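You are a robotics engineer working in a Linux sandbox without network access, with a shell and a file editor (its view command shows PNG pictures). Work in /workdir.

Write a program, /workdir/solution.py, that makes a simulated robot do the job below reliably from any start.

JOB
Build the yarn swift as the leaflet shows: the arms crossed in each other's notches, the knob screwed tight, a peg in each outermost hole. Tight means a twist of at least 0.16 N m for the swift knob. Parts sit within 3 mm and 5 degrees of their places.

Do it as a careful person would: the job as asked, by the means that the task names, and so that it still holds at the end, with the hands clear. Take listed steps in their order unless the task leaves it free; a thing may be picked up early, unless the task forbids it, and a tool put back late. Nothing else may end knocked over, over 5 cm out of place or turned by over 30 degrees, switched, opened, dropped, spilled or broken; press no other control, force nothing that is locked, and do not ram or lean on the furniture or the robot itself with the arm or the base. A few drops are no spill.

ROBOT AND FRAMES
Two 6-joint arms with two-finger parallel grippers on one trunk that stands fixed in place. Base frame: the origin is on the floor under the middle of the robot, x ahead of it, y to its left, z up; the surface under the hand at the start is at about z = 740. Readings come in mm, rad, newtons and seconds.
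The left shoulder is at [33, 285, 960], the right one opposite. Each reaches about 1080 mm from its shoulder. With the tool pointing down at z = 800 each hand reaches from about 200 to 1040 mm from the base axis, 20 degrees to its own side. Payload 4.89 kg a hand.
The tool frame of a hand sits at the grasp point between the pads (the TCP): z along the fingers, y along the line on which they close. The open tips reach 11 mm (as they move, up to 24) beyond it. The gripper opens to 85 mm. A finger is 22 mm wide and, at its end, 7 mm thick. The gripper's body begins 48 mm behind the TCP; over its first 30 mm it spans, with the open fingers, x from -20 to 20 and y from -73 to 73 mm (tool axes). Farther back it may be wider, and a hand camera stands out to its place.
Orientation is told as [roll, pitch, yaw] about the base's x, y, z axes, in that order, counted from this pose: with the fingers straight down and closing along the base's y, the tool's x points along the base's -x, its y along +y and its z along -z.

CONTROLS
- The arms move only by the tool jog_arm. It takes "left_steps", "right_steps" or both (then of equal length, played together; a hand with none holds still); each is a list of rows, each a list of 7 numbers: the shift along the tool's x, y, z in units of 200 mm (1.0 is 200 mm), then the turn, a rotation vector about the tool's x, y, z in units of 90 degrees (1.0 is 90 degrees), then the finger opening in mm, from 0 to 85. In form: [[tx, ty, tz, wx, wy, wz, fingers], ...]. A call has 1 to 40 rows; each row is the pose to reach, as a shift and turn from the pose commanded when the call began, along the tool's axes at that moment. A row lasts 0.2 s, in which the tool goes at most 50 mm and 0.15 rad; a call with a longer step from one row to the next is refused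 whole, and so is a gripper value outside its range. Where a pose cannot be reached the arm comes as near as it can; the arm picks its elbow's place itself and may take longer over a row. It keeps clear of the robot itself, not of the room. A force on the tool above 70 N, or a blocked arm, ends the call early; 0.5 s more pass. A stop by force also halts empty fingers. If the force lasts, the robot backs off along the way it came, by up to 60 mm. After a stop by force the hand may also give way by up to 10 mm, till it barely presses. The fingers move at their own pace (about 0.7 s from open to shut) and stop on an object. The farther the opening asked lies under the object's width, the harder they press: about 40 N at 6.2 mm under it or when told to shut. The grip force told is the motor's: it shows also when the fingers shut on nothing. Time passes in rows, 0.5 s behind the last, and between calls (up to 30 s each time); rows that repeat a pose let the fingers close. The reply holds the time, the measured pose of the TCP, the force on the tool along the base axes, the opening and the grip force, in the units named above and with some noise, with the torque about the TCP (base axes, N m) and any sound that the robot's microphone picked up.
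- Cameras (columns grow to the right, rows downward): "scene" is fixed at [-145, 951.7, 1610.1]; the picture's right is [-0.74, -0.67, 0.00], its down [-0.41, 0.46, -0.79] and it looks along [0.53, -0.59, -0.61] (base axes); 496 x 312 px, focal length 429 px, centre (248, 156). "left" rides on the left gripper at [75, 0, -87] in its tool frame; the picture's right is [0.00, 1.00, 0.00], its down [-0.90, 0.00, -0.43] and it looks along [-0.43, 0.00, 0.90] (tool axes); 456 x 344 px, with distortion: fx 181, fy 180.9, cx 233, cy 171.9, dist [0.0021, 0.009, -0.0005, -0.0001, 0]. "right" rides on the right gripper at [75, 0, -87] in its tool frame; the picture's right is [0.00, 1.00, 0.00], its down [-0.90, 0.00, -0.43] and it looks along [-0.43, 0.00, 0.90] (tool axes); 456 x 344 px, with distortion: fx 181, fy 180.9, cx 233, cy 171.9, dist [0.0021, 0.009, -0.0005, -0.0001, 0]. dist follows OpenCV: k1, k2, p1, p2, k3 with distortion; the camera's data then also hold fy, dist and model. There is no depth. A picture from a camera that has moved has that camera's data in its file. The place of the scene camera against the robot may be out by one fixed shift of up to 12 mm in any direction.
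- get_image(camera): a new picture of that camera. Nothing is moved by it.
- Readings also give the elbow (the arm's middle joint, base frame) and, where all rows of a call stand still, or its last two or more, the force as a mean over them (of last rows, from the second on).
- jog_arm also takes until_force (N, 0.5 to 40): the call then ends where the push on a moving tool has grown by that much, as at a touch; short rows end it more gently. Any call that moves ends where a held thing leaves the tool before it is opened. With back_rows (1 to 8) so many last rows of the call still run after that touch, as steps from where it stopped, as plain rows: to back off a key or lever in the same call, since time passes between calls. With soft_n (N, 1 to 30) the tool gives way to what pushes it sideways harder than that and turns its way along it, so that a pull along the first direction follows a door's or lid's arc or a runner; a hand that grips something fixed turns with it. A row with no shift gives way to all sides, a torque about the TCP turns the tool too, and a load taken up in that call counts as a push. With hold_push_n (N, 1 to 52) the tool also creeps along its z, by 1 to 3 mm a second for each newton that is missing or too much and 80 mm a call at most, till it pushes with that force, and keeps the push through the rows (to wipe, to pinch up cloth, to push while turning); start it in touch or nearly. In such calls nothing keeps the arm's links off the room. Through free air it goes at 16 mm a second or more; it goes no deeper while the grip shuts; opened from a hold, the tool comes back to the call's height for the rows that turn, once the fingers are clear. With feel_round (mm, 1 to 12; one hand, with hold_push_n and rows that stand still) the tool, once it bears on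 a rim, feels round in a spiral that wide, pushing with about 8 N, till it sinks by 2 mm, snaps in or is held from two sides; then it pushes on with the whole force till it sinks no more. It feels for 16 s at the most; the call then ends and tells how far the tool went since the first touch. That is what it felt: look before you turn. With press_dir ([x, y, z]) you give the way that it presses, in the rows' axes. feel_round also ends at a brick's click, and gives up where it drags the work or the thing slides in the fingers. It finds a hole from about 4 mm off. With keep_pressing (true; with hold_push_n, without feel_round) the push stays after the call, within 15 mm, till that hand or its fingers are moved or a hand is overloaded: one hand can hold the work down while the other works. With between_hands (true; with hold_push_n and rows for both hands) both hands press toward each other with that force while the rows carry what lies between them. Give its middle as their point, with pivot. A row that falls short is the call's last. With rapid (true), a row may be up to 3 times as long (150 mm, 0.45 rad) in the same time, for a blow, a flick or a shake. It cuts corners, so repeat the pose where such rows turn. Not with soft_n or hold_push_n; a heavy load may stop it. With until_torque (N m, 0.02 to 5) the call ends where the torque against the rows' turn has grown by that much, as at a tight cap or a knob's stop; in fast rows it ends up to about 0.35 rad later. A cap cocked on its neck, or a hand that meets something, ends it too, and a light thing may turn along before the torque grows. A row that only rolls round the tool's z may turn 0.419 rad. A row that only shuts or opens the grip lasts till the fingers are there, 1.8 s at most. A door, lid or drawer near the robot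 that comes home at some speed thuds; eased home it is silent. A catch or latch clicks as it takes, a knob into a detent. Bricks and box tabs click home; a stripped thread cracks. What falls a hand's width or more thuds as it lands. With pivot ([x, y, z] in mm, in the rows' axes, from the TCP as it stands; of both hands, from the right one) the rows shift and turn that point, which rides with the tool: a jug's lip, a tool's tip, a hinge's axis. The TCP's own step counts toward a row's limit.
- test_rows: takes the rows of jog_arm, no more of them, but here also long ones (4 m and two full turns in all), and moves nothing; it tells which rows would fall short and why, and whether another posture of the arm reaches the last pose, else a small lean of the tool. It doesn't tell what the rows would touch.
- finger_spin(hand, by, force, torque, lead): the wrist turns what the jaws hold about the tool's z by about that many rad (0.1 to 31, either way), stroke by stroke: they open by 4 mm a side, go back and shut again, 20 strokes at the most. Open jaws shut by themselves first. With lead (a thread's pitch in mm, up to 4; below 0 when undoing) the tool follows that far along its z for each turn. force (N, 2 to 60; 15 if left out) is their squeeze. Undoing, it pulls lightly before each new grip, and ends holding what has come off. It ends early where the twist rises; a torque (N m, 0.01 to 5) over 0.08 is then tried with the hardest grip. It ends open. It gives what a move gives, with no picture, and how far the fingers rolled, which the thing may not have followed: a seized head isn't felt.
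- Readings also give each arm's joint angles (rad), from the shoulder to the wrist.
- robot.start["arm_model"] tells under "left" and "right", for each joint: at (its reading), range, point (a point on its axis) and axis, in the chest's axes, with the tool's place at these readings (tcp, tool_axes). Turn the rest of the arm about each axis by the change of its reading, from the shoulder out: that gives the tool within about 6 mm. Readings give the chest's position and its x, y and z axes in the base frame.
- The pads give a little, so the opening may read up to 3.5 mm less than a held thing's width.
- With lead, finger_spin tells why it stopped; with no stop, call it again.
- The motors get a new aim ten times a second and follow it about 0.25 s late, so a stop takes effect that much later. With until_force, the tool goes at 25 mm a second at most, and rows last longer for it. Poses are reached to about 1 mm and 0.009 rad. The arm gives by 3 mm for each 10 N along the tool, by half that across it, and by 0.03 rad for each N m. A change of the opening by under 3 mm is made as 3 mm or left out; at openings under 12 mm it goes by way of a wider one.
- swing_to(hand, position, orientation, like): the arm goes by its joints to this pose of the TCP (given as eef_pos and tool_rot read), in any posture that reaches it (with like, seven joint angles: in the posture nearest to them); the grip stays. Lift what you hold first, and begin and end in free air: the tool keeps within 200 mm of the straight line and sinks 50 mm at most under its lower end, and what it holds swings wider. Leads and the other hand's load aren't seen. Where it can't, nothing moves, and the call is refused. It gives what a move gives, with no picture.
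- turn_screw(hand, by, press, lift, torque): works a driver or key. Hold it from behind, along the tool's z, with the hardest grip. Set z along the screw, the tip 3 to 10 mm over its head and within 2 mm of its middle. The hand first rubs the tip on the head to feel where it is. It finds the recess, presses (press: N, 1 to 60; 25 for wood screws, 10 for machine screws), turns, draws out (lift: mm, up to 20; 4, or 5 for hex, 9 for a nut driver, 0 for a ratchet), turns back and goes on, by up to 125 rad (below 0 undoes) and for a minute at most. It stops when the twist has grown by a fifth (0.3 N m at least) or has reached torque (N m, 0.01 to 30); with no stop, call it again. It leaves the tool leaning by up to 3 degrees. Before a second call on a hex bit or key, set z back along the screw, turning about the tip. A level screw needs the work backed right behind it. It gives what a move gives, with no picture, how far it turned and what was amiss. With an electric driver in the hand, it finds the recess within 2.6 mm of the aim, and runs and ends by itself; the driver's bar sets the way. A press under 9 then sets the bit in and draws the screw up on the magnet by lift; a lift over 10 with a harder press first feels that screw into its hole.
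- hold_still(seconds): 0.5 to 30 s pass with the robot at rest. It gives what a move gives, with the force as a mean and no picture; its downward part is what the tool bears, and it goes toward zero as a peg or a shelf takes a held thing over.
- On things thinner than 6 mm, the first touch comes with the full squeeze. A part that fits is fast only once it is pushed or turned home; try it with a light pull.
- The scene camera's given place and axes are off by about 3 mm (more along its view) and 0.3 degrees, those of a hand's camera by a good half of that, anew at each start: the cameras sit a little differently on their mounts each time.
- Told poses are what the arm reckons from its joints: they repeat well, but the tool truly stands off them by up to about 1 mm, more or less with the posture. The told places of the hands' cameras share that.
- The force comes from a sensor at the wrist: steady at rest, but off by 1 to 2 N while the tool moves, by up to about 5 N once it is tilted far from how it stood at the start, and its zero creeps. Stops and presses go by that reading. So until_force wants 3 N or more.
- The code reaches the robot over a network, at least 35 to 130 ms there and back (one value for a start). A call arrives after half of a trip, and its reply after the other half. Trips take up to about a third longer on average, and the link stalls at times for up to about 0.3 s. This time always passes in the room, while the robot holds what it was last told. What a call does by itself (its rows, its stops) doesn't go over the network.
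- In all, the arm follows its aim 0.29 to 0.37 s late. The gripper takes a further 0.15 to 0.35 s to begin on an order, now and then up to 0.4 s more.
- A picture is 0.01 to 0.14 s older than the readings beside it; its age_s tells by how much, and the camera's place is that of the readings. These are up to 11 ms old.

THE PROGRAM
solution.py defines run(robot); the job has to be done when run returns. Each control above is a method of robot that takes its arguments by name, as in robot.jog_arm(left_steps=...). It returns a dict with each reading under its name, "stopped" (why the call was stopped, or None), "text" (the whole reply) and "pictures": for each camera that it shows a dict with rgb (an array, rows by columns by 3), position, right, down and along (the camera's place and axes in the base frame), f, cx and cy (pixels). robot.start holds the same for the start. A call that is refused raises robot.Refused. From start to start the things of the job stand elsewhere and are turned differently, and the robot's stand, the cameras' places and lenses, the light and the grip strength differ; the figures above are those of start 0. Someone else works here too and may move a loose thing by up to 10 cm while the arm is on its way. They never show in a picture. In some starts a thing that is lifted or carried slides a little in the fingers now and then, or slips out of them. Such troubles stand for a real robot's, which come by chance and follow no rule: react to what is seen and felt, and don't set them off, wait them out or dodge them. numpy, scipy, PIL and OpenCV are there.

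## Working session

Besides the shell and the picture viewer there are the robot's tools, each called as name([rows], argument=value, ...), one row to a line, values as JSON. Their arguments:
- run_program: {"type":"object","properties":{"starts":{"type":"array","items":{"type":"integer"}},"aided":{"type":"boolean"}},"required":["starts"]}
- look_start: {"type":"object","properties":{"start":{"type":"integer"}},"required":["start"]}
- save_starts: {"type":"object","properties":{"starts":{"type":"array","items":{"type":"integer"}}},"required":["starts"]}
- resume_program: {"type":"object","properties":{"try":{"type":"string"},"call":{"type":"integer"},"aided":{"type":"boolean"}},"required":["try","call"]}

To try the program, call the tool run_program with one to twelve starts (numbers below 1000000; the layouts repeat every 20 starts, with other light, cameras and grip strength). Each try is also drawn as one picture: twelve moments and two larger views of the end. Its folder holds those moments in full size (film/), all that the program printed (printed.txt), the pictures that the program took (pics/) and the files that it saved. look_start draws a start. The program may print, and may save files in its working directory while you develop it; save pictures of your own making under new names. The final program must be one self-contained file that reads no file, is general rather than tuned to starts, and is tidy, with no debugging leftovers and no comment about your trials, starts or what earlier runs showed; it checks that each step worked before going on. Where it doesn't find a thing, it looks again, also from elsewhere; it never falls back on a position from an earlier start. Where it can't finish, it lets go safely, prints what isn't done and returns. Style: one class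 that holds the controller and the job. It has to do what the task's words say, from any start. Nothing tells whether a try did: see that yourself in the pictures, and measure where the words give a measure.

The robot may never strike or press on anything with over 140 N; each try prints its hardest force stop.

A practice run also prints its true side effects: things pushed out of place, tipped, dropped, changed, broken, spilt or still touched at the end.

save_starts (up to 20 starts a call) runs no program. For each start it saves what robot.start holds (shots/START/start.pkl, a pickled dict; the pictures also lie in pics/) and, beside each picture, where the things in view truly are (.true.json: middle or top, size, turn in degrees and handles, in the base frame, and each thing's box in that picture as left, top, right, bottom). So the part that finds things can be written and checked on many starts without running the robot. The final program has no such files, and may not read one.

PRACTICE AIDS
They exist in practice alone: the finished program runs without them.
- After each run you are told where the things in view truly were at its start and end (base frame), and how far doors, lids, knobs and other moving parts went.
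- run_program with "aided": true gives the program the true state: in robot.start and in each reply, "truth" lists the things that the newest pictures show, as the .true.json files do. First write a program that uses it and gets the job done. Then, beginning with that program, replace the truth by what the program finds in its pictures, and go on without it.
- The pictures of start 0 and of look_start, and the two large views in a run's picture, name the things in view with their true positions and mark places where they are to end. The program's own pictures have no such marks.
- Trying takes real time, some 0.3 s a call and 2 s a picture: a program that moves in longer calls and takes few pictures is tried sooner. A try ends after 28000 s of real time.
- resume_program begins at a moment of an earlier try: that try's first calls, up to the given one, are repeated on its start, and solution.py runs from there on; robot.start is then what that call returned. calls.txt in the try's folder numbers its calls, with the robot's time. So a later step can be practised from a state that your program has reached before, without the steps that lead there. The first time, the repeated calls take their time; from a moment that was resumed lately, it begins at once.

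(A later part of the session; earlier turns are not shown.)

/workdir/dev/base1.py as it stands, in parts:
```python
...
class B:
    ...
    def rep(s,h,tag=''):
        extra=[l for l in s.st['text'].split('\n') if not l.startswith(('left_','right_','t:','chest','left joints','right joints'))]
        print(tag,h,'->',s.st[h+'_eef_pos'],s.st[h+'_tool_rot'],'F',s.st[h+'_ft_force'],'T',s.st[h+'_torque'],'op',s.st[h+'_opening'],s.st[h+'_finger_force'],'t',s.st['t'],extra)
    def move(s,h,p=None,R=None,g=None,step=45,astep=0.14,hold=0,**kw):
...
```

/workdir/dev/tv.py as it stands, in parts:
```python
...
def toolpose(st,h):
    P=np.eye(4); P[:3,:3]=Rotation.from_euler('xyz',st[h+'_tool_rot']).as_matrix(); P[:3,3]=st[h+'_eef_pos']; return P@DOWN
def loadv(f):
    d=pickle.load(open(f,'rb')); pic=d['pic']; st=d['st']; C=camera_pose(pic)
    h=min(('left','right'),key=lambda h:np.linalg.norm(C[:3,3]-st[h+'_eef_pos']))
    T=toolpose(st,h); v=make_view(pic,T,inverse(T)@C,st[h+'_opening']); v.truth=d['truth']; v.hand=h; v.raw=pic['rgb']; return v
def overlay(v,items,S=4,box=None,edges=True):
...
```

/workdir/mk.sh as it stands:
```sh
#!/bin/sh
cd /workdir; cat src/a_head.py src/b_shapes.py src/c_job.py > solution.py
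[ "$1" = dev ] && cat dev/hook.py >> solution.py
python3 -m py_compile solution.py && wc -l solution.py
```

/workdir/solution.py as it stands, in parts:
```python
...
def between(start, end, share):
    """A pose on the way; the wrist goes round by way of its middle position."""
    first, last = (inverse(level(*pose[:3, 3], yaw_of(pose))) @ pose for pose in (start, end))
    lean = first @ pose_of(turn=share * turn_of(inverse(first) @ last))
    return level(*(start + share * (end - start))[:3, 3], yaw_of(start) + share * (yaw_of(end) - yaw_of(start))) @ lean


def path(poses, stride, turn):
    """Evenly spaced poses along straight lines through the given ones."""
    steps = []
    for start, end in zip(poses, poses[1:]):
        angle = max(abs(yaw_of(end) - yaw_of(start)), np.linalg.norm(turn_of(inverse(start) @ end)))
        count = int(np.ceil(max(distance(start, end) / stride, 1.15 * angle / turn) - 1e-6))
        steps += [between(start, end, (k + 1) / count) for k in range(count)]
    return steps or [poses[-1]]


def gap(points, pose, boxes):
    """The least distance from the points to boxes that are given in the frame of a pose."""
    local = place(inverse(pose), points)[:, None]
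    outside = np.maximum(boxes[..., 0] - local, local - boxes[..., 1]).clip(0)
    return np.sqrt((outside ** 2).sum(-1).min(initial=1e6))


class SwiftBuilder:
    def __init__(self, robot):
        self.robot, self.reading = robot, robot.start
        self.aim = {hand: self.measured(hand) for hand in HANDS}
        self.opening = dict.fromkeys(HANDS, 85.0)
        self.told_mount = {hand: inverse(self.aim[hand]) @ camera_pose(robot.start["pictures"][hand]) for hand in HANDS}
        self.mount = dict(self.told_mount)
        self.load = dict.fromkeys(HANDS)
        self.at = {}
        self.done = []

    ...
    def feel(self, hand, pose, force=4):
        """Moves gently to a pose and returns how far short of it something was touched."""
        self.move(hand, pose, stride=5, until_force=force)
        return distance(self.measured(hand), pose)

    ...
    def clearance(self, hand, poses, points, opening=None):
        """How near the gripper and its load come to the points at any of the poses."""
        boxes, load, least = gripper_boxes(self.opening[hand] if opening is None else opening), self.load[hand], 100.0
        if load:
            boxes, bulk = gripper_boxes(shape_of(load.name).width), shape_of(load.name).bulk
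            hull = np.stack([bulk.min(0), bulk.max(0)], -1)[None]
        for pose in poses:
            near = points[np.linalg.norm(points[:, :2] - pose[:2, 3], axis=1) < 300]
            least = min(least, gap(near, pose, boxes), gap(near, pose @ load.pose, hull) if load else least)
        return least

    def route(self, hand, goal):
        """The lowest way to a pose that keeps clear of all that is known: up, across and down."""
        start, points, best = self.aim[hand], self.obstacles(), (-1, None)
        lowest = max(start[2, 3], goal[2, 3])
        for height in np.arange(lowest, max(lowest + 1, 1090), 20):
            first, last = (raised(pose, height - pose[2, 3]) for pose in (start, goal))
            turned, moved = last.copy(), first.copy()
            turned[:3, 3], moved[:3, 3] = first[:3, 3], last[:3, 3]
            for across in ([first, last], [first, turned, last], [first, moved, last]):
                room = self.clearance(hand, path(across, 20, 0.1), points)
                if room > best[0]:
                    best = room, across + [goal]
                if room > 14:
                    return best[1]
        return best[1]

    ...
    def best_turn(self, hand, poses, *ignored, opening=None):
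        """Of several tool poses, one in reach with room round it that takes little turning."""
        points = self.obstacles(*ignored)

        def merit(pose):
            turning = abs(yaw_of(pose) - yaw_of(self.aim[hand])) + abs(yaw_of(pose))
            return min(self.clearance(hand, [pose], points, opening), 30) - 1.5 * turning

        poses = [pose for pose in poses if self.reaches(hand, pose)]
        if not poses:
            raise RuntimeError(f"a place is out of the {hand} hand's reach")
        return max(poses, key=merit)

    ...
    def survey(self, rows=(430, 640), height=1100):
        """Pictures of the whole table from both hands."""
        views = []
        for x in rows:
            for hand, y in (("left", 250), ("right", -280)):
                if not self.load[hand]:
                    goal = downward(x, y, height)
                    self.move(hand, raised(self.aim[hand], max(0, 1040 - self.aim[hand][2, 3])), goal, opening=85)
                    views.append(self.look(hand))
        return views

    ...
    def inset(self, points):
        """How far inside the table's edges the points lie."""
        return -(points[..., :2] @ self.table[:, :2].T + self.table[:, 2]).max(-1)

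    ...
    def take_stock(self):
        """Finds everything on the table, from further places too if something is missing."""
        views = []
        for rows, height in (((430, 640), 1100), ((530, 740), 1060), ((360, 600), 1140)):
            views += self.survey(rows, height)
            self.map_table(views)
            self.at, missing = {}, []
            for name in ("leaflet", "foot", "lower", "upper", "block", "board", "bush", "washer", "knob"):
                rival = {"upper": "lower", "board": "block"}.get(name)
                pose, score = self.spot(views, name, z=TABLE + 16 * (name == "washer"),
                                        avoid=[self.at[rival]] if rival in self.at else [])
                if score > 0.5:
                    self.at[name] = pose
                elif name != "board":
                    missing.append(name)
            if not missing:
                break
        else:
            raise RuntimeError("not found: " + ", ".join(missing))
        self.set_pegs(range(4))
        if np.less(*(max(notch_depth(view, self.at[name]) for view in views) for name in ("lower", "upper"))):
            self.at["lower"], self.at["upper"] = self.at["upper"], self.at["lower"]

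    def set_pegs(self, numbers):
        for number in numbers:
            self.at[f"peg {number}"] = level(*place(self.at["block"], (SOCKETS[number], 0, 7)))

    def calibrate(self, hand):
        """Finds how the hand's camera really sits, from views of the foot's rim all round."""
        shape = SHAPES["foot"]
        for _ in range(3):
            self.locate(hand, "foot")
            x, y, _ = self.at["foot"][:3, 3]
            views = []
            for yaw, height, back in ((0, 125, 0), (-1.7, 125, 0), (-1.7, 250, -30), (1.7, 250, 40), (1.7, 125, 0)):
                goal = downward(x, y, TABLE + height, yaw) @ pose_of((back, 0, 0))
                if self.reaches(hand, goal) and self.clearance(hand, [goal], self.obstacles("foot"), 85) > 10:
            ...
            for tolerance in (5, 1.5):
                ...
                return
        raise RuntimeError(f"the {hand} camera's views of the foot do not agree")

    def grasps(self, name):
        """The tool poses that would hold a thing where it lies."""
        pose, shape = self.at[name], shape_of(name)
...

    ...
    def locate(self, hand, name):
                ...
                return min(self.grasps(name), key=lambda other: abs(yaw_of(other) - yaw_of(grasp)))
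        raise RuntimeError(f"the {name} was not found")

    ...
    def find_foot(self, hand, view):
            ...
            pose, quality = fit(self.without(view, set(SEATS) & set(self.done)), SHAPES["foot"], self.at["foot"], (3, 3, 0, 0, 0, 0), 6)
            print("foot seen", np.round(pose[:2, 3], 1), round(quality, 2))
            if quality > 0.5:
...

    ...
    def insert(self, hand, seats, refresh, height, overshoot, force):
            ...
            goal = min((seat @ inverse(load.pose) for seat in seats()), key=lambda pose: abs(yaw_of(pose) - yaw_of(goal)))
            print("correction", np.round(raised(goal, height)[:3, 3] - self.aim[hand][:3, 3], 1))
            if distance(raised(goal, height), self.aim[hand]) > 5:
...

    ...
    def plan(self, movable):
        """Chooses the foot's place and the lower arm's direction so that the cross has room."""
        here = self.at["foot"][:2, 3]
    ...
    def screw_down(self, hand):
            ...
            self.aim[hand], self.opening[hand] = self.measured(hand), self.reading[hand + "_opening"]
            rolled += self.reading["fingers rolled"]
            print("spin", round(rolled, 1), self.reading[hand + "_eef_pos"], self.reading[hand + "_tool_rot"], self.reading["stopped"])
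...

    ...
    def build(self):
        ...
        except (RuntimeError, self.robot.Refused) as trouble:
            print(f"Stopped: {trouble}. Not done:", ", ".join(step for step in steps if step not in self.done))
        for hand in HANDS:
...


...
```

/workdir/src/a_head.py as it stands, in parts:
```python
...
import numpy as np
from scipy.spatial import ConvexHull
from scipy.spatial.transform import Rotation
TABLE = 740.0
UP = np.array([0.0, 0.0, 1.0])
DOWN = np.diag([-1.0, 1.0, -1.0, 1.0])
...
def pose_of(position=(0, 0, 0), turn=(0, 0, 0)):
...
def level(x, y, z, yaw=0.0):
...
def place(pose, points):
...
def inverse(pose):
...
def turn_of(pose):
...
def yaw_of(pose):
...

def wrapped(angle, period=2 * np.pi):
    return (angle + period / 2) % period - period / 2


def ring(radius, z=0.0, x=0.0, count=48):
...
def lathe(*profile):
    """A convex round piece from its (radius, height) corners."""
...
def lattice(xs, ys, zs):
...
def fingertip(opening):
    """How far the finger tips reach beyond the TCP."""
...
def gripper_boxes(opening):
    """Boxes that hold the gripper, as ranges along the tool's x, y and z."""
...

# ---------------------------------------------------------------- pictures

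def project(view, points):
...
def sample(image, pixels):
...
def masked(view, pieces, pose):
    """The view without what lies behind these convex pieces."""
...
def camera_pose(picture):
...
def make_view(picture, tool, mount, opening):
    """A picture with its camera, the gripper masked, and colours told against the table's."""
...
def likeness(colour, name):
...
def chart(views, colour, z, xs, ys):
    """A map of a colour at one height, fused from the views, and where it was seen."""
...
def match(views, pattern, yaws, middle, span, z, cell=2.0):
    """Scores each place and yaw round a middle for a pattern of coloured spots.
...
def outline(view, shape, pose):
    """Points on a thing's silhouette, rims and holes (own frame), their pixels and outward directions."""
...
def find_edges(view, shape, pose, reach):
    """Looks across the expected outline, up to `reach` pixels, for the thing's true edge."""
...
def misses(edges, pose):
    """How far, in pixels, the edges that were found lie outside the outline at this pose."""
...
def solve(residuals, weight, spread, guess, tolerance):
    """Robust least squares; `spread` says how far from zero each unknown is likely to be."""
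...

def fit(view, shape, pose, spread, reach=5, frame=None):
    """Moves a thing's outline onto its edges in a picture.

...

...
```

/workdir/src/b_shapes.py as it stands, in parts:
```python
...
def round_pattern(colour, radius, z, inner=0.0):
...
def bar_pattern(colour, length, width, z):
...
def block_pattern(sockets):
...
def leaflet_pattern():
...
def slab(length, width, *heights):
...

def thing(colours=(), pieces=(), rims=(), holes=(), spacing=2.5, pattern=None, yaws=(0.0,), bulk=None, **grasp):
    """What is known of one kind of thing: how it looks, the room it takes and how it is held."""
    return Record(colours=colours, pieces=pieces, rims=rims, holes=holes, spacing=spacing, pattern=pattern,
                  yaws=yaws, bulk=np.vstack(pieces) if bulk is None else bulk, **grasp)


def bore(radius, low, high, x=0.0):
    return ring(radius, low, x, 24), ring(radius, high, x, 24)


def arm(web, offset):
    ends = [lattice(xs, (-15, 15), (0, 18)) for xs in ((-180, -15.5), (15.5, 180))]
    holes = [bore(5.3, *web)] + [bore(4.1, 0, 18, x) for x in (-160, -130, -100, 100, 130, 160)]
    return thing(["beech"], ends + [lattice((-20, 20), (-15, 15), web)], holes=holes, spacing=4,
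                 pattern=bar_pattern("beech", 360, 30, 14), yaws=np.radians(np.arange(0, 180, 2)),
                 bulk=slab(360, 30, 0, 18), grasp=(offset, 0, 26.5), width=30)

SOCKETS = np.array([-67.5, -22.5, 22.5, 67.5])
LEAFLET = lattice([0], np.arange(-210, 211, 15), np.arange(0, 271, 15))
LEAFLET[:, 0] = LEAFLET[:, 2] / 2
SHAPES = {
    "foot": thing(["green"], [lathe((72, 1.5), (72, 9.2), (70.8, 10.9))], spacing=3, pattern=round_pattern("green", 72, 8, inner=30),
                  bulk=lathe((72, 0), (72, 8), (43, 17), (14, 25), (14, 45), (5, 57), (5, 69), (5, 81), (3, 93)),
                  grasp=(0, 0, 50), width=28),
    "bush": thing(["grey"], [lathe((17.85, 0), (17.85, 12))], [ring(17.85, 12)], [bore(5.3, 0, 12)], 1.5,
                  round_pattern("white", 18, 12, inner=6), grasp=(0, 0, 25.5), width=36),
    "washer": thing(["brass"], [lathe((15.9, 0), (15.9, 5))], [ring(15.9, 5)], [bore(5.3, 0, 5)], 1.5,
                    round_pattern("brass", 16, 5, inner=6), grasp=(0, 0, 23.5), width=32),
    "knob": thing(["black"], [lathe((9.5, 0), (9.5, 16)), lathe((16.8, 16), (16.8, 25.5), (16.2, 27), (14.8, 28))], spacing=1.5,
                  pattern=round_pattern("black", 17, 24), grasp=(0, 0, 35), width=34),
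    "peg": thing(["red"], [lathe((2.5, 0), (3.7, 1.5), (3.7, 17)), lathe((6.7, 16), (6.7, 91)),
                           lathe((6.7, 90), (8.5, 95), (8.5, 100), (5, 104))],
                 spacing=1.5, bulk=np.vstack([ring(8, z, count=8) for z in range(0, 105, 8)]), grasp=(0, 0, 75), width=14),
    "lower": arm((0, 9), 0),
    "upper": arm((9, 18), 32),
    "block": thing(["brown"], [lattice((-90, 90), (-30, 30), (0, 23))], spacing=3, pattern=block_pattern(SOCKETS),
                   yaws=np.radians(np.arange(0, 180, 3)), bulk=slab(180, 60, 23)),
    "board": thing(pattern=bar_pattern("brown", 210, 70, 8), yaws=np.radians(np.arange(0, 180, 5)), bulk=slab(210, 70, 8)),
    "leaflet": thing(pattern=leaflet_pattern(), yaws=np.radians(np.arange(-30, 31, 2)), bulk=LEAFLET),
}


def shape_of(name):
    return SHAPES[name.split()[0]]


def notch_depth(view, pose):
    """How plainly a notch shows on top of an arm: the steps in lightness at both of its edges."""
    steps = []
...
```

```bash
cd /workdir && cp src/c_job.py dev/c_job_v2.py && python3 - <<'EOF'
h=open('src/a_head.py').read()
i=h.index('def fit(view')
h=h[:i]+'''def fit(views, shape, pose, spread, reach=5, frame=None):
    """Moves a thing's outline onto its edges in pictures.

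    `spread` holds the likely shifts and turns along the axes of `frame`, which also is their
    pivot. Gives the pose and its quality, the share of the visible outline that lies on edges.
    """
    frame = level(*place(pose, shape.middle)) if frame is None else frame
    spread = np.maximum(np.r_[spread, 0.3], 1e-6)
    local = inverse(frame) @ pose

    def moved(change):
        return frame @ pose_of(change[:3], change[3:6]) @ local

    def residuals(change):
        return np.concatenate([misses(edge, moved(change)) for edge in edges]) - change[6]

    change = np.zeros(7)
    for span, tolerance in ((reach, reach / 2), (2, 1.2), (1.5, 0.7)):
        edges = [find_edges(view, shape, moved(change), span) for view in views]
        weight = np.concatenate([edge.weight for edge in edges])
        if len(weight) < 12:
            return Record(pose=pose, quality=0.0)
        change = solve(residuals, weight, spread, change, tolerance)
    return Record(pose=moved(change), quality=float(np.mean(weight * (np.abs(residuals(change)) < 0.7))))


def best_fit(views, shape, poses, *options):
    return max((fit(views, shape, pose, *options) for pose in poses), key=lambda found: found.quality)
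'''
h=h.replace('''def wrapped(angle, period=2 * np.pi):
    return (angle + period / 2) % period - period / 2
''','''def tilt_of(pose):
    return np.arccos(np.clip(pose[2, 2], -1, 1))


def wrapped(angle, period=2 * np.pi):
    return (angle + period / 2) % period - period / 2
''')
open('src/a_head.py','w').write(h)
b=open('src/b_shapes.py').read()
i=b.index('def thing('); j=b.index('def bore(')
b=b[:i]+'''def thing(colours=(), pieces=(), rims=(), holes=(), spacing=2.5, pattern=None, yaws=(0.0,), bulk=None,
          tilts=(0.0,), quality=0.6, **grasp):
    """What is known of one kind of thing.

    Its look: colours, convex pieces, rims and holes, a pattern to search for at these yaws, and
    the least quality of a true fit. The room it takes (bulk) and the tilts at which it can rest.
    How it is held: its width, the point that the pads hold, and how far that is beyond the TCP.
    """
    bulk = np.vstack(pieces) if bulk is None else bulk
    return Record(colours=colours, pieces=pieces, rims=rims, holes=holes, spacing=spacing, pattern=pattern, yaws=yaws,
                  bulk=bulk, middle=(bulk.min(0) + bulk.max(0)) / 2, tilts=tilts, quality=quality, **grasp)


'''+b[j:]
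b=b.replace("bulk=slab(360, 30, 0, 18), grasp=(offset, 0, 26.5), width=30)","bulk=slab(360, 30, 0, 18), quality=0.72, width=30, hold=(offset, 0, 9), depth=17.5)")
i=b.index('SHAPES = {'); j=b.index('def shape_of')
b=b[:i]+'''SHAPES = {
    "foot": thing(["green"], [lathe((72, 1.5), (72, 9.2), (70.8, 10.9))], spacing=3,
                  pattern=round_pattern("green", 72, 8, inner=30),
                  bulk=lathe((72, 0), (72, 8), (57, 12), (43, 17), (28, 21), (14, 25), (14, 45), (5, 57), (5, 69), (5, 81), (3, 93)),
                  width=28, hold=(0, 0, 35), depth=15),
    "bush": thing(["grey"], [lathe((17.85, 0), (17.85, 12))], [ring(17.85, 12)], [bore(5.3, 0, 12)], 1.5,
                  round_pattern("white", 18, 12, inner=6), tilts=(0, np.pi / 2), quality=0.55,
                  width=36, hold=(0, 0, 6), depth=19.5),
    "washer": thing(["brass"], [lathe((15.9, 0), (15.9, 5))], [ring(15.9, 5)], [bore(5.3, 0, 5)], 1.5,
                    round_pattern("brass", 16, 5, inner=6), quality=0.5, width=32, hold=(0, 0, 2.5), depth=21),
    "knob": thing(["black"], [lathe((9.5, 0), (9.5, 16)), lathe((16.8, 16), (16.8, 25.5), (16.2, 27), (14.8, 28))],
                  spacing=1.5, pattern=round_pattern("black", 17, 24), tilts=(0, 1.14, np.pi / 2, np.pi), quality=0.7,
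                  width=34, hold=(0, 0, 21.5), depth=13.5),
    "peg": thing(["red"], [lathe((2.5, 0), (3.7, 1.5), (3.7, 17)), lathe((6.7, 16), (6.7, 91)),
                           lathe((6.7, 90), (8.5, 95), (8.5, 100), (5, 104))],
                 spacing=1.5, pattern=bar_pattern("red", 100, 14, 7), yaws=np.radians(np.arange(0, 180, 5)),
                 bulk=np.vstack([ring(7, z, count=8) for z in range(0, 105, 8)]), tilts=(1.55,), quality=0.55,
                 width=14, hold=(0, 0, 60), depth=15),
    "lower": arm((0, 9), 0),
    "upper": arm((9, 18), 32),
    "block": thing(["brown"], [lattice((-90, 90), (-30, 30), (0, 23))], spacing=3, pattern=block_pattern(SOCKETS),
                   yaws=np.radians(np.arange(0, 180, 3)), bulk=slab(180, 60, 0, 23)),
    "board": thing(pattern=bar_pattern("brown", 210, 70, 8), yaws=np.radians(np.arange(0, 180, 5)), bulk=slab(210, 70, 8)),
    "leaflet": thing(pattern=leaflet_pattern(), yaws=np.radians(np.arange(-30, 31, 2)), bulk=LEAFLET),
}


'''+b[j:]
b+='''

def resting(shape, where, tilt):
    """The pose of a thing that lies tilted with its middle over a level pose."""
    tilted = pose_of(turn=(0, tilt, 0))
    x, y, _ = place(tilted, shape.middle)
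    return where @ pose_of((-x, -y, -place(tilted, shape.bulk)[:, 2].min())) @ tilted
'''
open('src/b_shapes.py','w').write(b)
EOF
cat > src/c_job.py <<'EOF'


# ---------------------------------------------------------------- the job

HANDS = ("left", "right")
ARM_BASES = {"left": np.array([60.0, 420.0]), "right": np.array([60.0, -420.0])}
REACH = 860
WRIST_YAWS = np.radians(np.arange(-120, 121, 15))
ARMS = ("lower", "upper")
PEGS = tuple(f"peg {number}" for number in range(4))
SEATS = {"bush": 45, "lower": 57, "upper": 57, "washer": 75, "knob": 88.5}
STEPS = ("foot", *SEATS, "tightening", *PEGS)
SPINDLE_TOP = 93
KNOB_HOME = 81
THREAD_PITCH = 1.25
KNOB_TORQUE = 0.24
PEG_RADIUS = 160
PEG_DEPTH = 16
GREATEST_LEAN = 0.8


class Setback(Exception):
    """Something went wrong that a new attempt may mend."""


def downward(x, y, z, yaw=0.0, pitch=0.0):
    """A tool pose with the fingers down; a positive pitch raises the camera's side."""
    return level(x, y, z, yaw) @ DOWN @ pose_of(turn=(0, pitch, 0))


def raised(pose, height):
    return pose_of(UP * height) @ pose


def distance(one, other):
    return np.linalg.norm(one[:3, 3] - other[:3, 3])


def lean_of(held):
    """How far the underside of a held thing is turned from the fingers' direction toward the camera."""
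    return np.arctan2(-held[0, 2], -held[2, 2])


def between(start, end, share):
    """A pose on the way; the wrist goes round by way of its middle position."""
    first, last = (inverse(level(*pose[:3, 3], yaw_of(pose))) @ pose for pose in (start, end))
    lean = first @ pose_of(turn=share * turn_of(inverse(first) @ last))
    return level(*(start + share * (end - start))[:3, 3], yaw_of(start) + share * (yaw_of(end) - yaw_of(start))) @ lean


def path(poses, stride, turn):
    """Evenly spaced poses along straight lines through the given ones."""
    steps = []
    for start, end in zip(poses, poses[1:]):
        level_turn = abs(yaw_of(end) - yaw_of(start))
        lean = np.linalg.norm(turn_of(inverse(level(0, 0, 0, yaw_of(end) - yaw_of(start)) @ start) @ end))
        count = int(np.ceil(max(distance(start, end) / stride, 1.1 * np.hypot(level_turn, lean) / turn) - 1e-6))
        steps += [between(start, end, (k + 1) / count) for k in range(count)]
    return steps or [poses[-1]]


def gap(points, pose, boxes):
    """The least distance from the points to boxes that are given in the frame of a pose."""
    local = place(inverse(pose), points)[:, None]
    outside = np.maximum(boxes[..., 0] - local, local - boxes[..., 1]).clip(0)
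    return np.sqrt((outside ** 2).sum(-1).min(initial=1e6))


def tips_height(tool, width):
    return place(tool, lattice((-11, 11), (-width / 2, width / 2), [fingertip(width)]))[:, 2].min()


class SwiftBuilder:
    def __init__(self, robot):
        self.robot, self.reading = robot, robot.start
        self.aim = {hand: self.measured(hand) for hand in HANDS}
        self.opening = dict.fromkeys(HANDS, 85.0)
        self.told_mount = {hand: inverse(self.aim[hand]) @ camera_pose(robot.start["pictures"][hand]) for hand in HANDS}
        self.mount = dict(self.told_mount)
        self.calibrated = set()
        self.load = dict.fromkeys(HANDS)
        self.at = {}
        self.astray = set()
        self.done = []
        self.table = self.clutter = self.direction = None
        self.holes = {}

    # ---- moving

    def measured(self, hand):
        pose = pose_of(self.reading[hand + "_eef_pos"])
        pose[:3, :3] = Rotation.from_euler("xyz", self.reading[hand + "_tool_rot"]).as_matrix()
        return pose @ DOWN

    def rows(self, hand, poses):
        shifts = [inverse(self.aim[hand]) @ pose for pose in poses]
        return {hand + "_steps": [np.r_[shift[:3, 3] / 200, turn_of(shift) / (np.pi / 2), self.opening[hand]].tolist()
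                                  for shift in shifts]}

    def move(self, hand, *poses, opening=None, stride=45, **options):
        """Moves a hand straight through the poses. Returns whether it got there."""
        if opening is not None:
            self.opening[hand] = opening
        steps = path([self.aim[hand], *poses], stride, 0.145) + [poses[-1]] if poses else [self.aim[hand]]
        for first in range(0, len(steps), 40):
            batch = steps[first:first + 40]
            self.reading = self.robot.jog_arm(**self.rows(hand, batch), **options)
            now = self.measured(hand)
            arrived = not self.reading["stopped"] and distance(now, batch[-1]) < 6
            self.aim[hand] = between(batch[-1], now, 0.3 if poses and not options else 0) if arrived else now
            self.check_hold(hand)
            if not arrived:
                return False
        return True

    def check_hold(self, hand):
        load = self.load[hand]
        if load and ("left the tool" in (self.reading["stopped"] or "")
                     or abs(self.reading[hand + "_opening"] - shape_of(load.name).width + 1) > 4):
            self.load[hand], self.at[load.name] = None, self.aim[hand] @ load.pose
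            self.astray.add(load.name)
            raise Setback(f"the {load.name} is not in the fingers")

    def feel(self, hand, pose, force):
        """Moves gently to a pose and returns how far short of it something was touched."""
        self.move(hand, pose, stride=5, until_force=force)
        return distance(self.measured(hand), pose)

    def reaches(self, hand, pose, above=0):
        """Whether the hand can come down to a pose from that far above it."""
        if abs(yaw_of(pose)) > 2.25 or np.linalg.norm(place(pose, (0, 0, -140))[:2] - ARM_BASES[hand]) > REACH + 60:
            return False
        self.make_way(hand)
        start = self.aim[hand]
        lifted = raised(start, max(0, min(pose[2, 3] + above, 920) - start[2, 3]))
        steps = path([start, lifted, raised(pose, above), pose], 300, 0.9)
        return "fall short" not in self.robot.test_rows(**self.rows(hand, steps))["text"]

    def obstacles(self, *ignored):
        return np.vstack([place(pose, shape_of(name).bulk) for name, pose in self.at.items()
                          if name not in ignored and name not in self.astray] + [np.zeros((1, 3))])

    def clearance(self, hand, poses, points, opening=None):
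        """How near the gripper and its load come to the points at any of the poses."""
        boxes, load, least = gripper_boxes(self.opening[hand] if opening is None else opening), self.load[hand], 100.0
        if load:
            boxes, bulk = gripper_boxes(shape_of(load.name).width), shape_of(load.name).bulk
            hull = np.stack([bulk.min(0), bulk.max(0)], -1)[None]
        for pose in poses:
            near = points[np.linalg.norm(points[:, :2] - pose[:2, 3], axis=1) < 330]
            least = min(least, gap(near, pose, boxes), gap(near, pose @ load.pose, hull) if load else least)
        return least

    def headroom(self, hand, pose):
        """How far the finger tips and the load are above the table at a pose."""
        load = self.load[hand]
        lowest = place(pose @ load.pose, shape_of(load.name).bulk)[:, 2].min() if load else np.inf
        return min(lowest, tips_height(pose, shape_of(load.name).width if load else self.opening[hand])) - TABLE

    def route(self, hand, goal):
        """The lowest way to a pose that keeps clear of all that is known: up, across and down."""
        start, points, best = self.aim[hand], self.obstacles(), (-np.inf, None)
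        lowest = max(start[2, 3], goal[2, 3])
        aside = np.linalg.norm((goal - start)[:2, 3]) + 100 * np.linalg.norm(turn_of(inverse(start) @ goal))
        if aside < 6:
            return [goal]
        for height in np.arange(lowest, max(lowest + 1, 1090), 20):
            first, last = (raised(pose, height - pose[2, 3]) for pose in (start, goal))
            turned, moved = last.copy(), first.copy()
            turned[:3, 3], moved[:3, 3] = first[:3, 3], last[:3, 3]
            for across in ([first, last], [first, turned, last], [first, moved, last]):
                steps = path(across, 20, 0.1)
                room = min(self.clearance(hand, steps, points), *(self.headroom(hand, step) for step in steps))
                if room > best[0]:
                    best = room, across + [goal]
                if room > 14:
                    return best[1]
        return best[1]

    def travel(self, hand, goal, opening=None):
        self.make_way(hand)
        if not self.move(hand, *self.route(hand, goal), opening=opening):
            raise Setback(f"the {hand} hand was held up on its way")

    def park(self, hand):
        rest = downward(330, ARM_BASES[hand][1] * 1.45, 1040)
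        if distance(self.aim[hand], rest) > 20:
            self.move(hand, *self.route(hand, rest))

    def make_way(self, hand):
        self.park(HANDS[1 - HANDS.index(hand)])

    def choose(self, hand, poses, points, above, costs=0.0, opening=None):
        """Of several tool poses, one in reach with room round it that takes little turning, and that room."""
        room = np.array([self.clearance(hand, [pose], points, opening) for pose in poses])
        turning = np.array([abs(yaw_of(pose) - yaw_of(self.aim[hand])) + abs(yaw_of(pose)) for pose in poses])
        for index in np.argsort(costs + 1.5 * turning - np.minimum(room, 30) + 20 * (6 - room).clip(0))[:60]:
            if self.reaches(hand, poses[index], above):
                return poses[index], room[index]
        raise Setback(f"a place is out of the {hand} hand's reach")

    # ---- seeing

    def look(self, hand):
        picture = self.robot.get_image(camera=hand)["pictures"][hand]
        tool = camera_pose(picture) @ inverse(self.told_mount[hand])
        return make_view(picture, tool, self.mount[hand], self.reading[hand + "_opening"])

    def without(self, view, names):
        for name in set(names) & set(self.at) - self.astray:
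            view = masked(view, shape_of(name).pieces, self.at[name])
        return view

    def survey(self, rows=(430, 640), height=1100):
        """Pictures of the whole table from both hands."""
        views = []
        for hand in HANDS:
            self.move(hand, raised(self.aim[hand], max(0, 1040 - self.aim[hand][2, 3])))
        for x in rows:
            for hand, y in sorted((("left", 250), ("right", -280)), key=lambda stand: abs(self.aim[stand[0]][1, 3] - stand[1] * 2), reverse=True):
                self.move(hand, downward(x, y, height), opening=85)
                views.append(self.look(hand))
        return views

    def circle(self, hand, x, y, stations):
        """Pictures of a place from all round; a station is a yaw, a height and a step toward the camera."""
        views = []
        for yaw, height, step in stations:
            goals = (downward(x, y, TABLE + height + extra, yaw) @ pose_of((step, 0, 0)) for extra in (0, 40, 80))
            goal = next((goal for goal in goals if self.clearance(hand, [goal], self.obstacles(), 85) > 10), None)
            if goal is not None and self.reaches(hand, goal):
                self.travel(hand, goal, opening=85)
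                views.append(self.look(hand))
        return views

    def inset(self, points):
        """How far inside the table's edges the points lie."""
        return -(points[..., :2] @ self.table[:, :2].T + self.table[:, 2]).max(-1)

    def spot(self, views, name, middle=(600, 0), span=(400, 680), z=TABLE, avoid=()):
        """The best match for a thing on the table: its rough pose and the score."""
        shape = shape_of(name)
        pattern = block_pattern(SOCKETS[[PEGS.index(peg) for peg in self.in_block()]]) if name == "block" and self.in_block() else shape.pattern
        found = match(views, pattern, shape.yaws, middle, np.array(span), z, cell=2.0 if shape.spacing < 2 else 3.0)
        score = found.score.ravel() - (self.inset(found.places) < 5)
        if "leaflet" in self.at:
            behind = place(inverse(self.at["leaflet"]), found.places)
            score -= np.where(np.abs(behind[:, 1]) < 220, 1.0, 0.003 * behind[:, 0]) * (behind[:, 0] > 0)
        for other in set(avoid) & set(self.at):
            score -= (np.abs(place(inverse(self.at[other]), found.places)[:, :2]) < (shape_of(other).bulk[:, 0].max(), 28)).all(1)
        best = score.argmax()
        return Record(pose=level(*found.places[best], found.yaw.ravel()[best]), score=score[best])

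    def take_stock(self):
        """Finds the table and everything on it, from further places too if something is missing."""
        views, xs, ys = [], np.arange(150, 1100, 5.0), np.arange(-900, 900, 5.0)
        places = lattice(xs, ys, [TABLE])[:, :2]
        for rows, height in (((430, 640), 1100), ((530, 740), 1060), ((360, 600), 1140)):
            views += self.survey(rows, height)
            bare = np.max([chart([view], "table", TABLE, xs, ys)[0] for view in views], axis=0) > 0.5
            solid = cv2.morphologyEx(bare.astype(np.uint8), cv2.MORPH_OPEN, np.ones((7, 7)))
            self.table, self.at, missing = ConvexHull(places[solid.ravel() > 0]).equations, {}, []
            for name in ("leaflet", "foot", *ARMS, "block", "board", "bush", "washer", "knob"):
                found = self.spot(views, name, z=TABLE + 16 * (name == "washer"), avoid={"upper": ["lower"], "board": ["block"]}.get(name, ()))
                if found.score > 0.5:
                    self.at[name] = found.pose
                elif name != "board":
                    missing.append(name)
            if not missing:
                break
        else:
            raise Setback("not found: " + ", ".join(missing))
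        self.at.update({peg: self.socket(peg) for peg in PEGS})
        if np.less(*(max(notch_depth(view, self.at[name]) for view in views) for name in ARMS)):
            self.at["lower"], self.at["upper"] = self.at["upper"], self.at["lower"]
        covered = places[~bare.ravel()]
        self.clutter = covered[cKDTree(self.obstacles()[:, :2]).query(covered)[0] > 20]

    def socket(self, peg):
        return level(*place(self.at["block"], (SOCKETS[PEGS.index(peg)], 0, 7)))

    def in_block(self):
        return [peg for peg in PEGS if peg in self.at and peg not in self.astray and distance(self.at[peg], self.socket(peg)) < 5]

    def note(self, name, pose):
        """Keeps a thing's new pose; what stands on it goes along."""
        riders = self.in_block() if name == "block" else set(self.done) & set(self.at) - {name} if name == "foot" else []
        if name == "block":
            pose = pose @ level(0, 0, 0, np.pi * round((yaw_of(self.at[name]) - yaw_of(pose)) / np.pi))
        if name == "foot":
            pose = level(*pose[:2, 3], TABLE)
        for rider in riders:
            self.at[rider] = pose @ inverse(self.at[name]) @ self.at[rider]
        self.at[name] = pose
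        self.astray.discard(name)

    def in_front_of(self, name):
        """The things that stand on or over a thing and hide some of its outline."""
        return self.in_block() if name == "block" else [step for step in self.done if step not in (name, "foot")]

    def measure(self, view, name):
        """Fits a thing that is about where it was to a view. Returns whether it is there."""
        shape, pose = shape_of(name), self.at[name]
        view = self.without(view, self.in_front_of(name))
        flat = name not in ("foot", "block") and tilt_of(pose) < 0.02 and pose[2, 3] < TABLE + 17
        spread = (4, 4, 4 * flat, 0, 0, 0.04)
        shifts = (0, -8, 8) if name in ARMS else (0,)
        found = best_fit([view], shape, [pose @ pose_of((shift, 0, 0)) for shift in shifts], spread, 7)
        print(name, "measured", np.round(found.pose[:3, 3], 1), round(found.quality, 2))
        if found.quality < shape.quality:
            return False
        if flat:
            pose, eye = found.pose, view.camera[:3, 3]
            support = min((TABLE, TABLE + 8, TABLE + 16), key=lambda z: abs(z - pose[2, 3]))
            pose[:3, 3] += (pose[:3, 3] - eye) * (support - pose[2, 3]) / (pose[2, 3] - eye[2])
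            found = fit([view], shape, pose, (2, 2, 0, 0, 0, 0.04), 3)
        self.note(name, found.pose)
        return True

    def identify(self, views, name, near):
        """The best fit for a thing close to a place, however it lies and whatever it lies on."""
        shape, upright = shape_of(name), name in ("foot", "block")
        alike = [self.without(view, set(ARMS if name in ARMS else PEGS) - {name}) for view in views] if name in ARMS + PEGS else views
        spots = [self.spot(alike, name, near, 60, TABLE + z) for z in ((0,) if upright else (0, 9, 18, 36, 57, 66, 75))]
        poses = []
        for found in sorted(spots, key=lambda found: -found.score)[:3]:
            for tilt in shape.tilts:
                turns = [0] if np.sin(tilt) < 0.1 else (0, np.pi) if name in PEGS else np.arange(12) * np.pi / 6
                shifts = (0, -12, 12, -24, 24) if name in ARMS else (0, -5, 5) if name in PEGS else (0,)
                poses += [resting(shape, found.pose @ level(shift, 0, 0, turn), tilt) for turn in turns for shift in shifts]
        views = [self.without(view, self.in_front_of(name)) for view in views] if upright else views
        found = best_fit(views, shape, poses, (4, 4, 0, 0, 0, 0.05) if upright else (4, 4, 4, 0.15, 0.15, 0.15), 6)
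        print(name, "identified", np.round(found.pose[:3, 3], 1), np.round(found.pose[:3, 2], 2), round(found.quality, 2), [round(float(s.score), 2) for s in spots])
        return found

    def search(self, name):
        """Looks for a thing that has left its place: round there first, then all over the table."""
        self.astray.add(name)
        middle, span = self.at[name][:2, 3], 200
        for rows in (None, (430, 640), (360, 540, 720)):
            if rows:
                views, middle, span = self.survey(rows), (600, 0), (400, 680)
            else:
                views = self.circle(self.nearest_hand(middle), *middle, [(0, 280, 30), (1.2, 280, 30)])
            if not views:
                continue
            alike = set(ARMS if name in ARMS else PEGS if name in PEGS else ()) - {name}
            views = [self.without(view, alike) for view in views]
            rough = max((self.spot(views, name, middle, span, TABLE + z) for z in (0, 18, 66)), key=lambda found: found.score)
            print(name, "searched", np.round(rough.pose[:3, 3]), round(float(rough.score), 2))
            if rough.score > 0.3:
                near = rough.pose[:2, 3]
                height = 200 if name in ARMS else 150
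                views = self.circle(self.nearest_hand(near), *near, [(yaw, height, 0) for yaw in (1.8, 0, -1.8)]) or views
                found = self.identify(views, name, near)
                if found.quality > 0.8 * shape_of(name).quality:
                    return self.note(name, found.pose)
            if name in PEGS and self.stands_in_socket(views, name):
                return self.note(name, self.socket(name))
        raise Setback(f"the {name} was not found")

    def stands_in_socket(self, views, peg):
        shaft = place(self.socket(peg), lattice([0], [0], np.arange(35, 100, 4)))
        shares = []
        for view in views:
            pixels = project(view, shaft)
            seen = sample(view.clear, pixels) > 0.99
            if seen.sum() > 5:
                shares.append(likeness(sample(view.colour, pixels)[seen], "red").mean())
        return min(shares, default=0) > 0.5

    def nearest_hand(self, xy):
        """A calibrated hand that can look at a place."""
        return min(self.calibrated or HANDS, key=lambda hand: np.linalg.norm(xy - ARM_BASES[hand]))

    def calibrate(self, hand):
        """Finds how the hand's camera really sits, from views of the foot's rim all round."""
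        shape = SHAPES["foot"]
        self.locate(hand, "foot")
        x, y, _ = self.at["foot"][:3, 3]
        views = self.circle(hand, x, y, ((0, 135, 0), (-1.7, 135, 0), (-1.7, 250, -30), (1.7, 250, 40), (1.7, 135, 0)))
        if len(views) < 3:
            raise Setback(f"the {hand} hand cannot go round the foot")
        edges = [find_edges(view, shape, fit([view], shape, self.at["foot"], (5, 5, 3, 0, 0, 0), 8).pose, 2) for view in views]

        def mount(change):
            return self.told_mount[hand] @ pose_of(change[:3], change[3:6])

        def residuals(change):
            for edge in edges:
                edge.view.camera = edge.view.tool @ mount(change)
            return np.concatenate([misses(edge, level(x + change[6], y + change[7], TABLE)) - change[8] for edge in edges])

        change, spread = np.zeros(9), np.array([2, 2, 3, 0.004, 0.004, 0.004, 5, 5, 0.2])
        weight = 0.1 * np.concatenate([edge.weight for edge in edges])
        for tolerance in (5, 1.5):
            change = solve(residuals, weight, spread, change, tolerance)
        if np.percentile(np.abs(residuals(change)), 85) > 0.9:
            raise Setback(f"the {hand} camera's views of the foot do not agree")
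        self.mount[hand] = mount(change)
        self.calibrated.add(hand)
        self.note("foot", level(x + change[6], y + change[7], TABLE))

    def find_foot(self, hand, view):
        """Measures the foot in a view; looks from higher up if it is not where it was."""
        for _ in range(3):
            found = fit([self.without(view, self.in_front_of("foot"))], SHAPES["foot"], self.at["foot"], (3, 3, 0, 0, 0, 0), 6)
            print("foot seen", np.round(found.pose[:2, 3], 1), round(found.quality, 2))
            if found.quality > 0.6:
                return self.note("foot", found.pose)
            self.move(hand, raised(self.aim[hand], max(0, 1000 - self.aim[hand][2, 3])))
            view = self.check_load(hand) if self.load[hand] else self.look(hand)
            rough = self.spot([view], "foot", self.at["foot"][:2, 3], 150)
            if rough.score > 0.3:
                self.note("foot", rough.pose)
        self.astray.add("foot")
        raise Setback("the foot is not where it was")

    def find_arm(self, view, name):
        """Measures how far an arm on the spindle has turned, and the cross with it."""
        view = self.without(view, set(self.done) - {"foot", "bush", name})
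        hub = level(*self.at["foot"][:2, 3], TABLE + SEATS[name], yaw_of(self.at[name]))
        for turn in sorted(np.radians(np.arange(-42, 43, 3)), key=abs):
            found = fit([view], SHAPES[name], hub @ level(0, 0, 0, turn), (0.7, 0.7, 0.4, 0.003, 0.006, 0.05), 6)
            if found.quality > SHAPES[name].quality:
                print(name, "seen", np.round((found.pose - hub)[:3, 3], 1), round(np.degrees(yaw_of(inverse(hub) @ found.pose)), 1), round(found.quality, 2))
                swing = hub @ level(0, 0, 0, yaw_of(inverse(hub) @ found.pose)) @ inverse(hub)
                self.at.update({part: swing @ self.at[part] for part in ARMS + PEGS if part in self.done})
                self.at[name] = found.pose
                return
        raise Setback(f"the {name} arm was not made out on the spindle")

    def check_load(self, hand):
        """Finds where the load sits in the fingers. Returns the view without it."""
        view, load = self.look(hand), self.load[hand]
        shape, pads = shape_of(load.name), view.tool @ pose_of((0, 0, 15))
        pose = view.tool @ load.pose
        found = fit([view], shape, pose, (0.8, 1, 3, 0.003, 0.015, 0.003), 3, pads)
        slides = [pose_of((x, 0, z), (0, lean, 0)) for x, z in ((0, 0), (-3, 0), (3, 0), (0, 5)) for lean in (0, -0.1, 0.1)]
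        slid = best_fit([view], shape, [pads @ slide @ inverse(pads) @ pose for slide in slides], (3, 1, 4, 0.06, 0.1, 0.01), 3, pads)
        print(load.name, "in hand", np.round((inverse(view.tool) @ found.pose)[:3, 3] - load.pose[:3, 3], 1), round(found.quality, 2),
              np.round((inverse(view.tool) @ slid.pose)[:3, 3] - load.pose[:3, 3], 1), np.round(np.degrees((inverse(view.tool) @ slid.pose)[:2, 2]), 1), round(slid.quality, 2))
        if slid.quality > found.quality + 0.1:
            found = slid
        load.pose, load.quality = inverse(view.tool) @ found.pose, found.quality
        return masked(view, shape.pieces, found.pose)

    # ---- handling

    def grasps(self, name):
        """The tool poses that would hold a thing where it lies."""
        pose, shape = self.at[name], shape_of(name)
        tilt, toward = tilt_of(pose), np.arctan2(pose[1, 2], pose[0, 2])
        if name in ARMS:
            return [pose @ level(0, 0, 0, flip) @ pose_of(shape.hold + UP * shape.depth) @ DOWN for flip in (0, np.pi)]
        if np.sin(tilt) < 0.15:
            turns = [(yaw, pitch) for yaw in WRIST_YAWS for pitch in ((0, 0.12, 0.25) if tilt < 1 else (0, GREATEST_LEAN))]
        else:
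            turns = [(toward, min(tilt, GREATEST_LEAN)), (toward, min(tilt, 0.4)), (toward, 0),
                     (toward + np.pi, 0), (toward + np.pi, -min(tilt, 0.4))]
        floor = max(TABLE + 0.8, place(pose, shape.bulk)[:, 2].min() - 2.5)
        tools = [downward(*place(pose, shape.hold), *turn) @ pose_of((0, 0, -shape.depth)) for turn in turns]
        return [raised(tool, max(0, floor - tips_height(tool, shape.width))) for tool in tools]

    def best_grasp(self, hand, name, *ignored):
        grasps, shape = self.grasps(name), shape_of(name)
        points = self.obstacles(name, *ignored)
        points = points[points[:, 2] > place(self.at[name], shape.bulk)[:, 2].min() + 2]
        leans = np.array([abs(lean_of(inverse(grasp) @ self.at[name])) for grasp in grasps])
        return self.choose(hand, grasps, points, 100, 100 * np.minimum(leans, 0.3) + 25 * leans, shape.width + 18)

    def hand_for(self, name):
        """The hand on the thing's usual side, or the other one if only that reaches it."""
        usual, other = HANDS if name in ("foot", *ARMS) else HANDS[::-1]
        return usual if any(self.reaches(usual, grasp, 100) for grasp in self.grasps(name)) else other

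    def locate(self, hand, name):
        """Measures a thing from above and then from close by. Returns the grasp that the hand ends over."""
        opening = shape_of(name).width + 18
        for _ in range(5):
            sought = "block" if name in self.in_block() else name
            for height in (130, 75 if name == "foot" else 62 if sought == "block" else 45):
                grasp, room = self.best_grasp(hand, name)
                if room < 3 and height < 100:
                    self.uncover(hand, name)
                    break
                self.travel(hand, raised(grasp, height), opening)
                before = self.at[name]
                if not self.measure(self.look(hand), sought):
                    self.search(sought)
                    break
            else:
                if np.linalg.norm((before - self.at[name])[:2, 3]) < 5:
                    return min(self.grasps(name), key=lambda other: np.linalg.norm(turn_of(inverse(grasp) @ other)))
        raise Setback(f"the {name} could not be got at")

    def uncover(self, hand, name):
        raise Setback(f"there is no room to grasp the {name}")

    def pick(self, hand, name):
        shape, grasp = shape_of(name), self.locate(hand, name)
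        self.move(hand, raised(grasp, self.aim[hand][2, 3] - grasp[2, 3]))
        if self.feel(hand, grasp, 6) > 3:
            self.move(hand, raised(self.aim[hand], 60))
            self.astray.add(name)
            raise Setback(f"the fingers met something on their way to the {name}")
        self.move(hand, opening=0)
        pose = self.at.pop(name)
        held = inverse(grasp) @ pose
        held[::2, 3] = (inverse(self.measured(hand)) @ pose)[::2, 3]
        self.load[hand] = Record(name=name, pose=held, quality=1.0)
        try:
            self.check_hold(hand)
        except Setback:
            self.move(hand, opening=shape.width + 18)
            self.move(hand, raised(self.aim[hand], 60))
            raise

    def release(self, hand):
        load, self.load[hand] = self.load[hand], None
        self.at[load.name] = self.measured(hand) @ load.pose
        self.move(hand, opening=shape_of(load.name).width + 18)
        self.move(hand, raised(self.aim[hand], 65))

    def free_room(self, sites, *ignored):
        """How far each of these places on the table is from all that stands there."""
        return cKDTree(np.vstack([self.clutter, self.obstacles(*ignored)[:, :2]])).query(sites)[0]

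    def put_down(self, hand):
        """Lays the load on a free place, as nearly upright as the hand can lean; a peg goes back to the block."""
        load = self.load[hand]
        shape, lean = shape_of(load.name), lean_of(load.pose)
        if load.name in PEGS and abs(lean) < 0.5:
            goals = [self.socket(load.name) @ level(0, 0, 0, yaw) @ inverse(load.pose) for yaw in WRIST_YAWS]
            goal, _ = self.choose(hand, goals, self.obstacles("block"), 30)
        else:
            tilt = next((tilt for tilt in shape.tilts if abs(lean) - tilt < GREATEST_LEAN + 0.05), shape.tilts[-1])
            pitch = np.clip(np.copysign(tilt, lean) - lean, -0.5, GREATEST_LEAN)
            yaws = WRIST_YAWS[::2] if not tilt else (-0.5, 0, 0.5) if lean > 0 else (-2.1, 2.1)
            height = -self.headroom(hand, downward(0, 0, 0, 0, pitch))
            sites = lattice(np.arange(320, 760, 30), np.arange(-510, 511, 30), [0])[:, :2]
            spans = np.array([np.linalg.norm(sites - ARM_BASES[user], axis=1) for user in (hand, self.usual_hand(load.name))])
            costs = ((110 - np.minimum(self.free_room(sites), self.inset(sites))).clip(0) + np.abs(spans - 540).max(0).clip(180) / 2
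                     + 0.03 * np.linalg.norm(sites - self.aim[hand][:2, 3], axis=1))
            order = np.argsort(costs)[:25]
            goals = [downward(*sites[index], height, yaw, pitch) for index in order for yaw in yaws]
            goal, _ = self.choose(hand, goals, self.obstacles(), 30, np.repeat(costs[order], len(yaws)))
        self.travel(hand, raised(goal, 30))
        self.feel(hand, raised(goal, -2), 4)
        self.release(hand)
        if not (load.name in PEGS and abs(lean) < 0.5):
            self.astray.add(load.name)

    @staticmethod
    def usual_hand(name):
        return "left" if name in ("foot", *ARMS) else "right"

    # ---- the steps

    def plan(self, movable):
        """Chooses the foot's place and the lower arm's direction so that the cross has room."""
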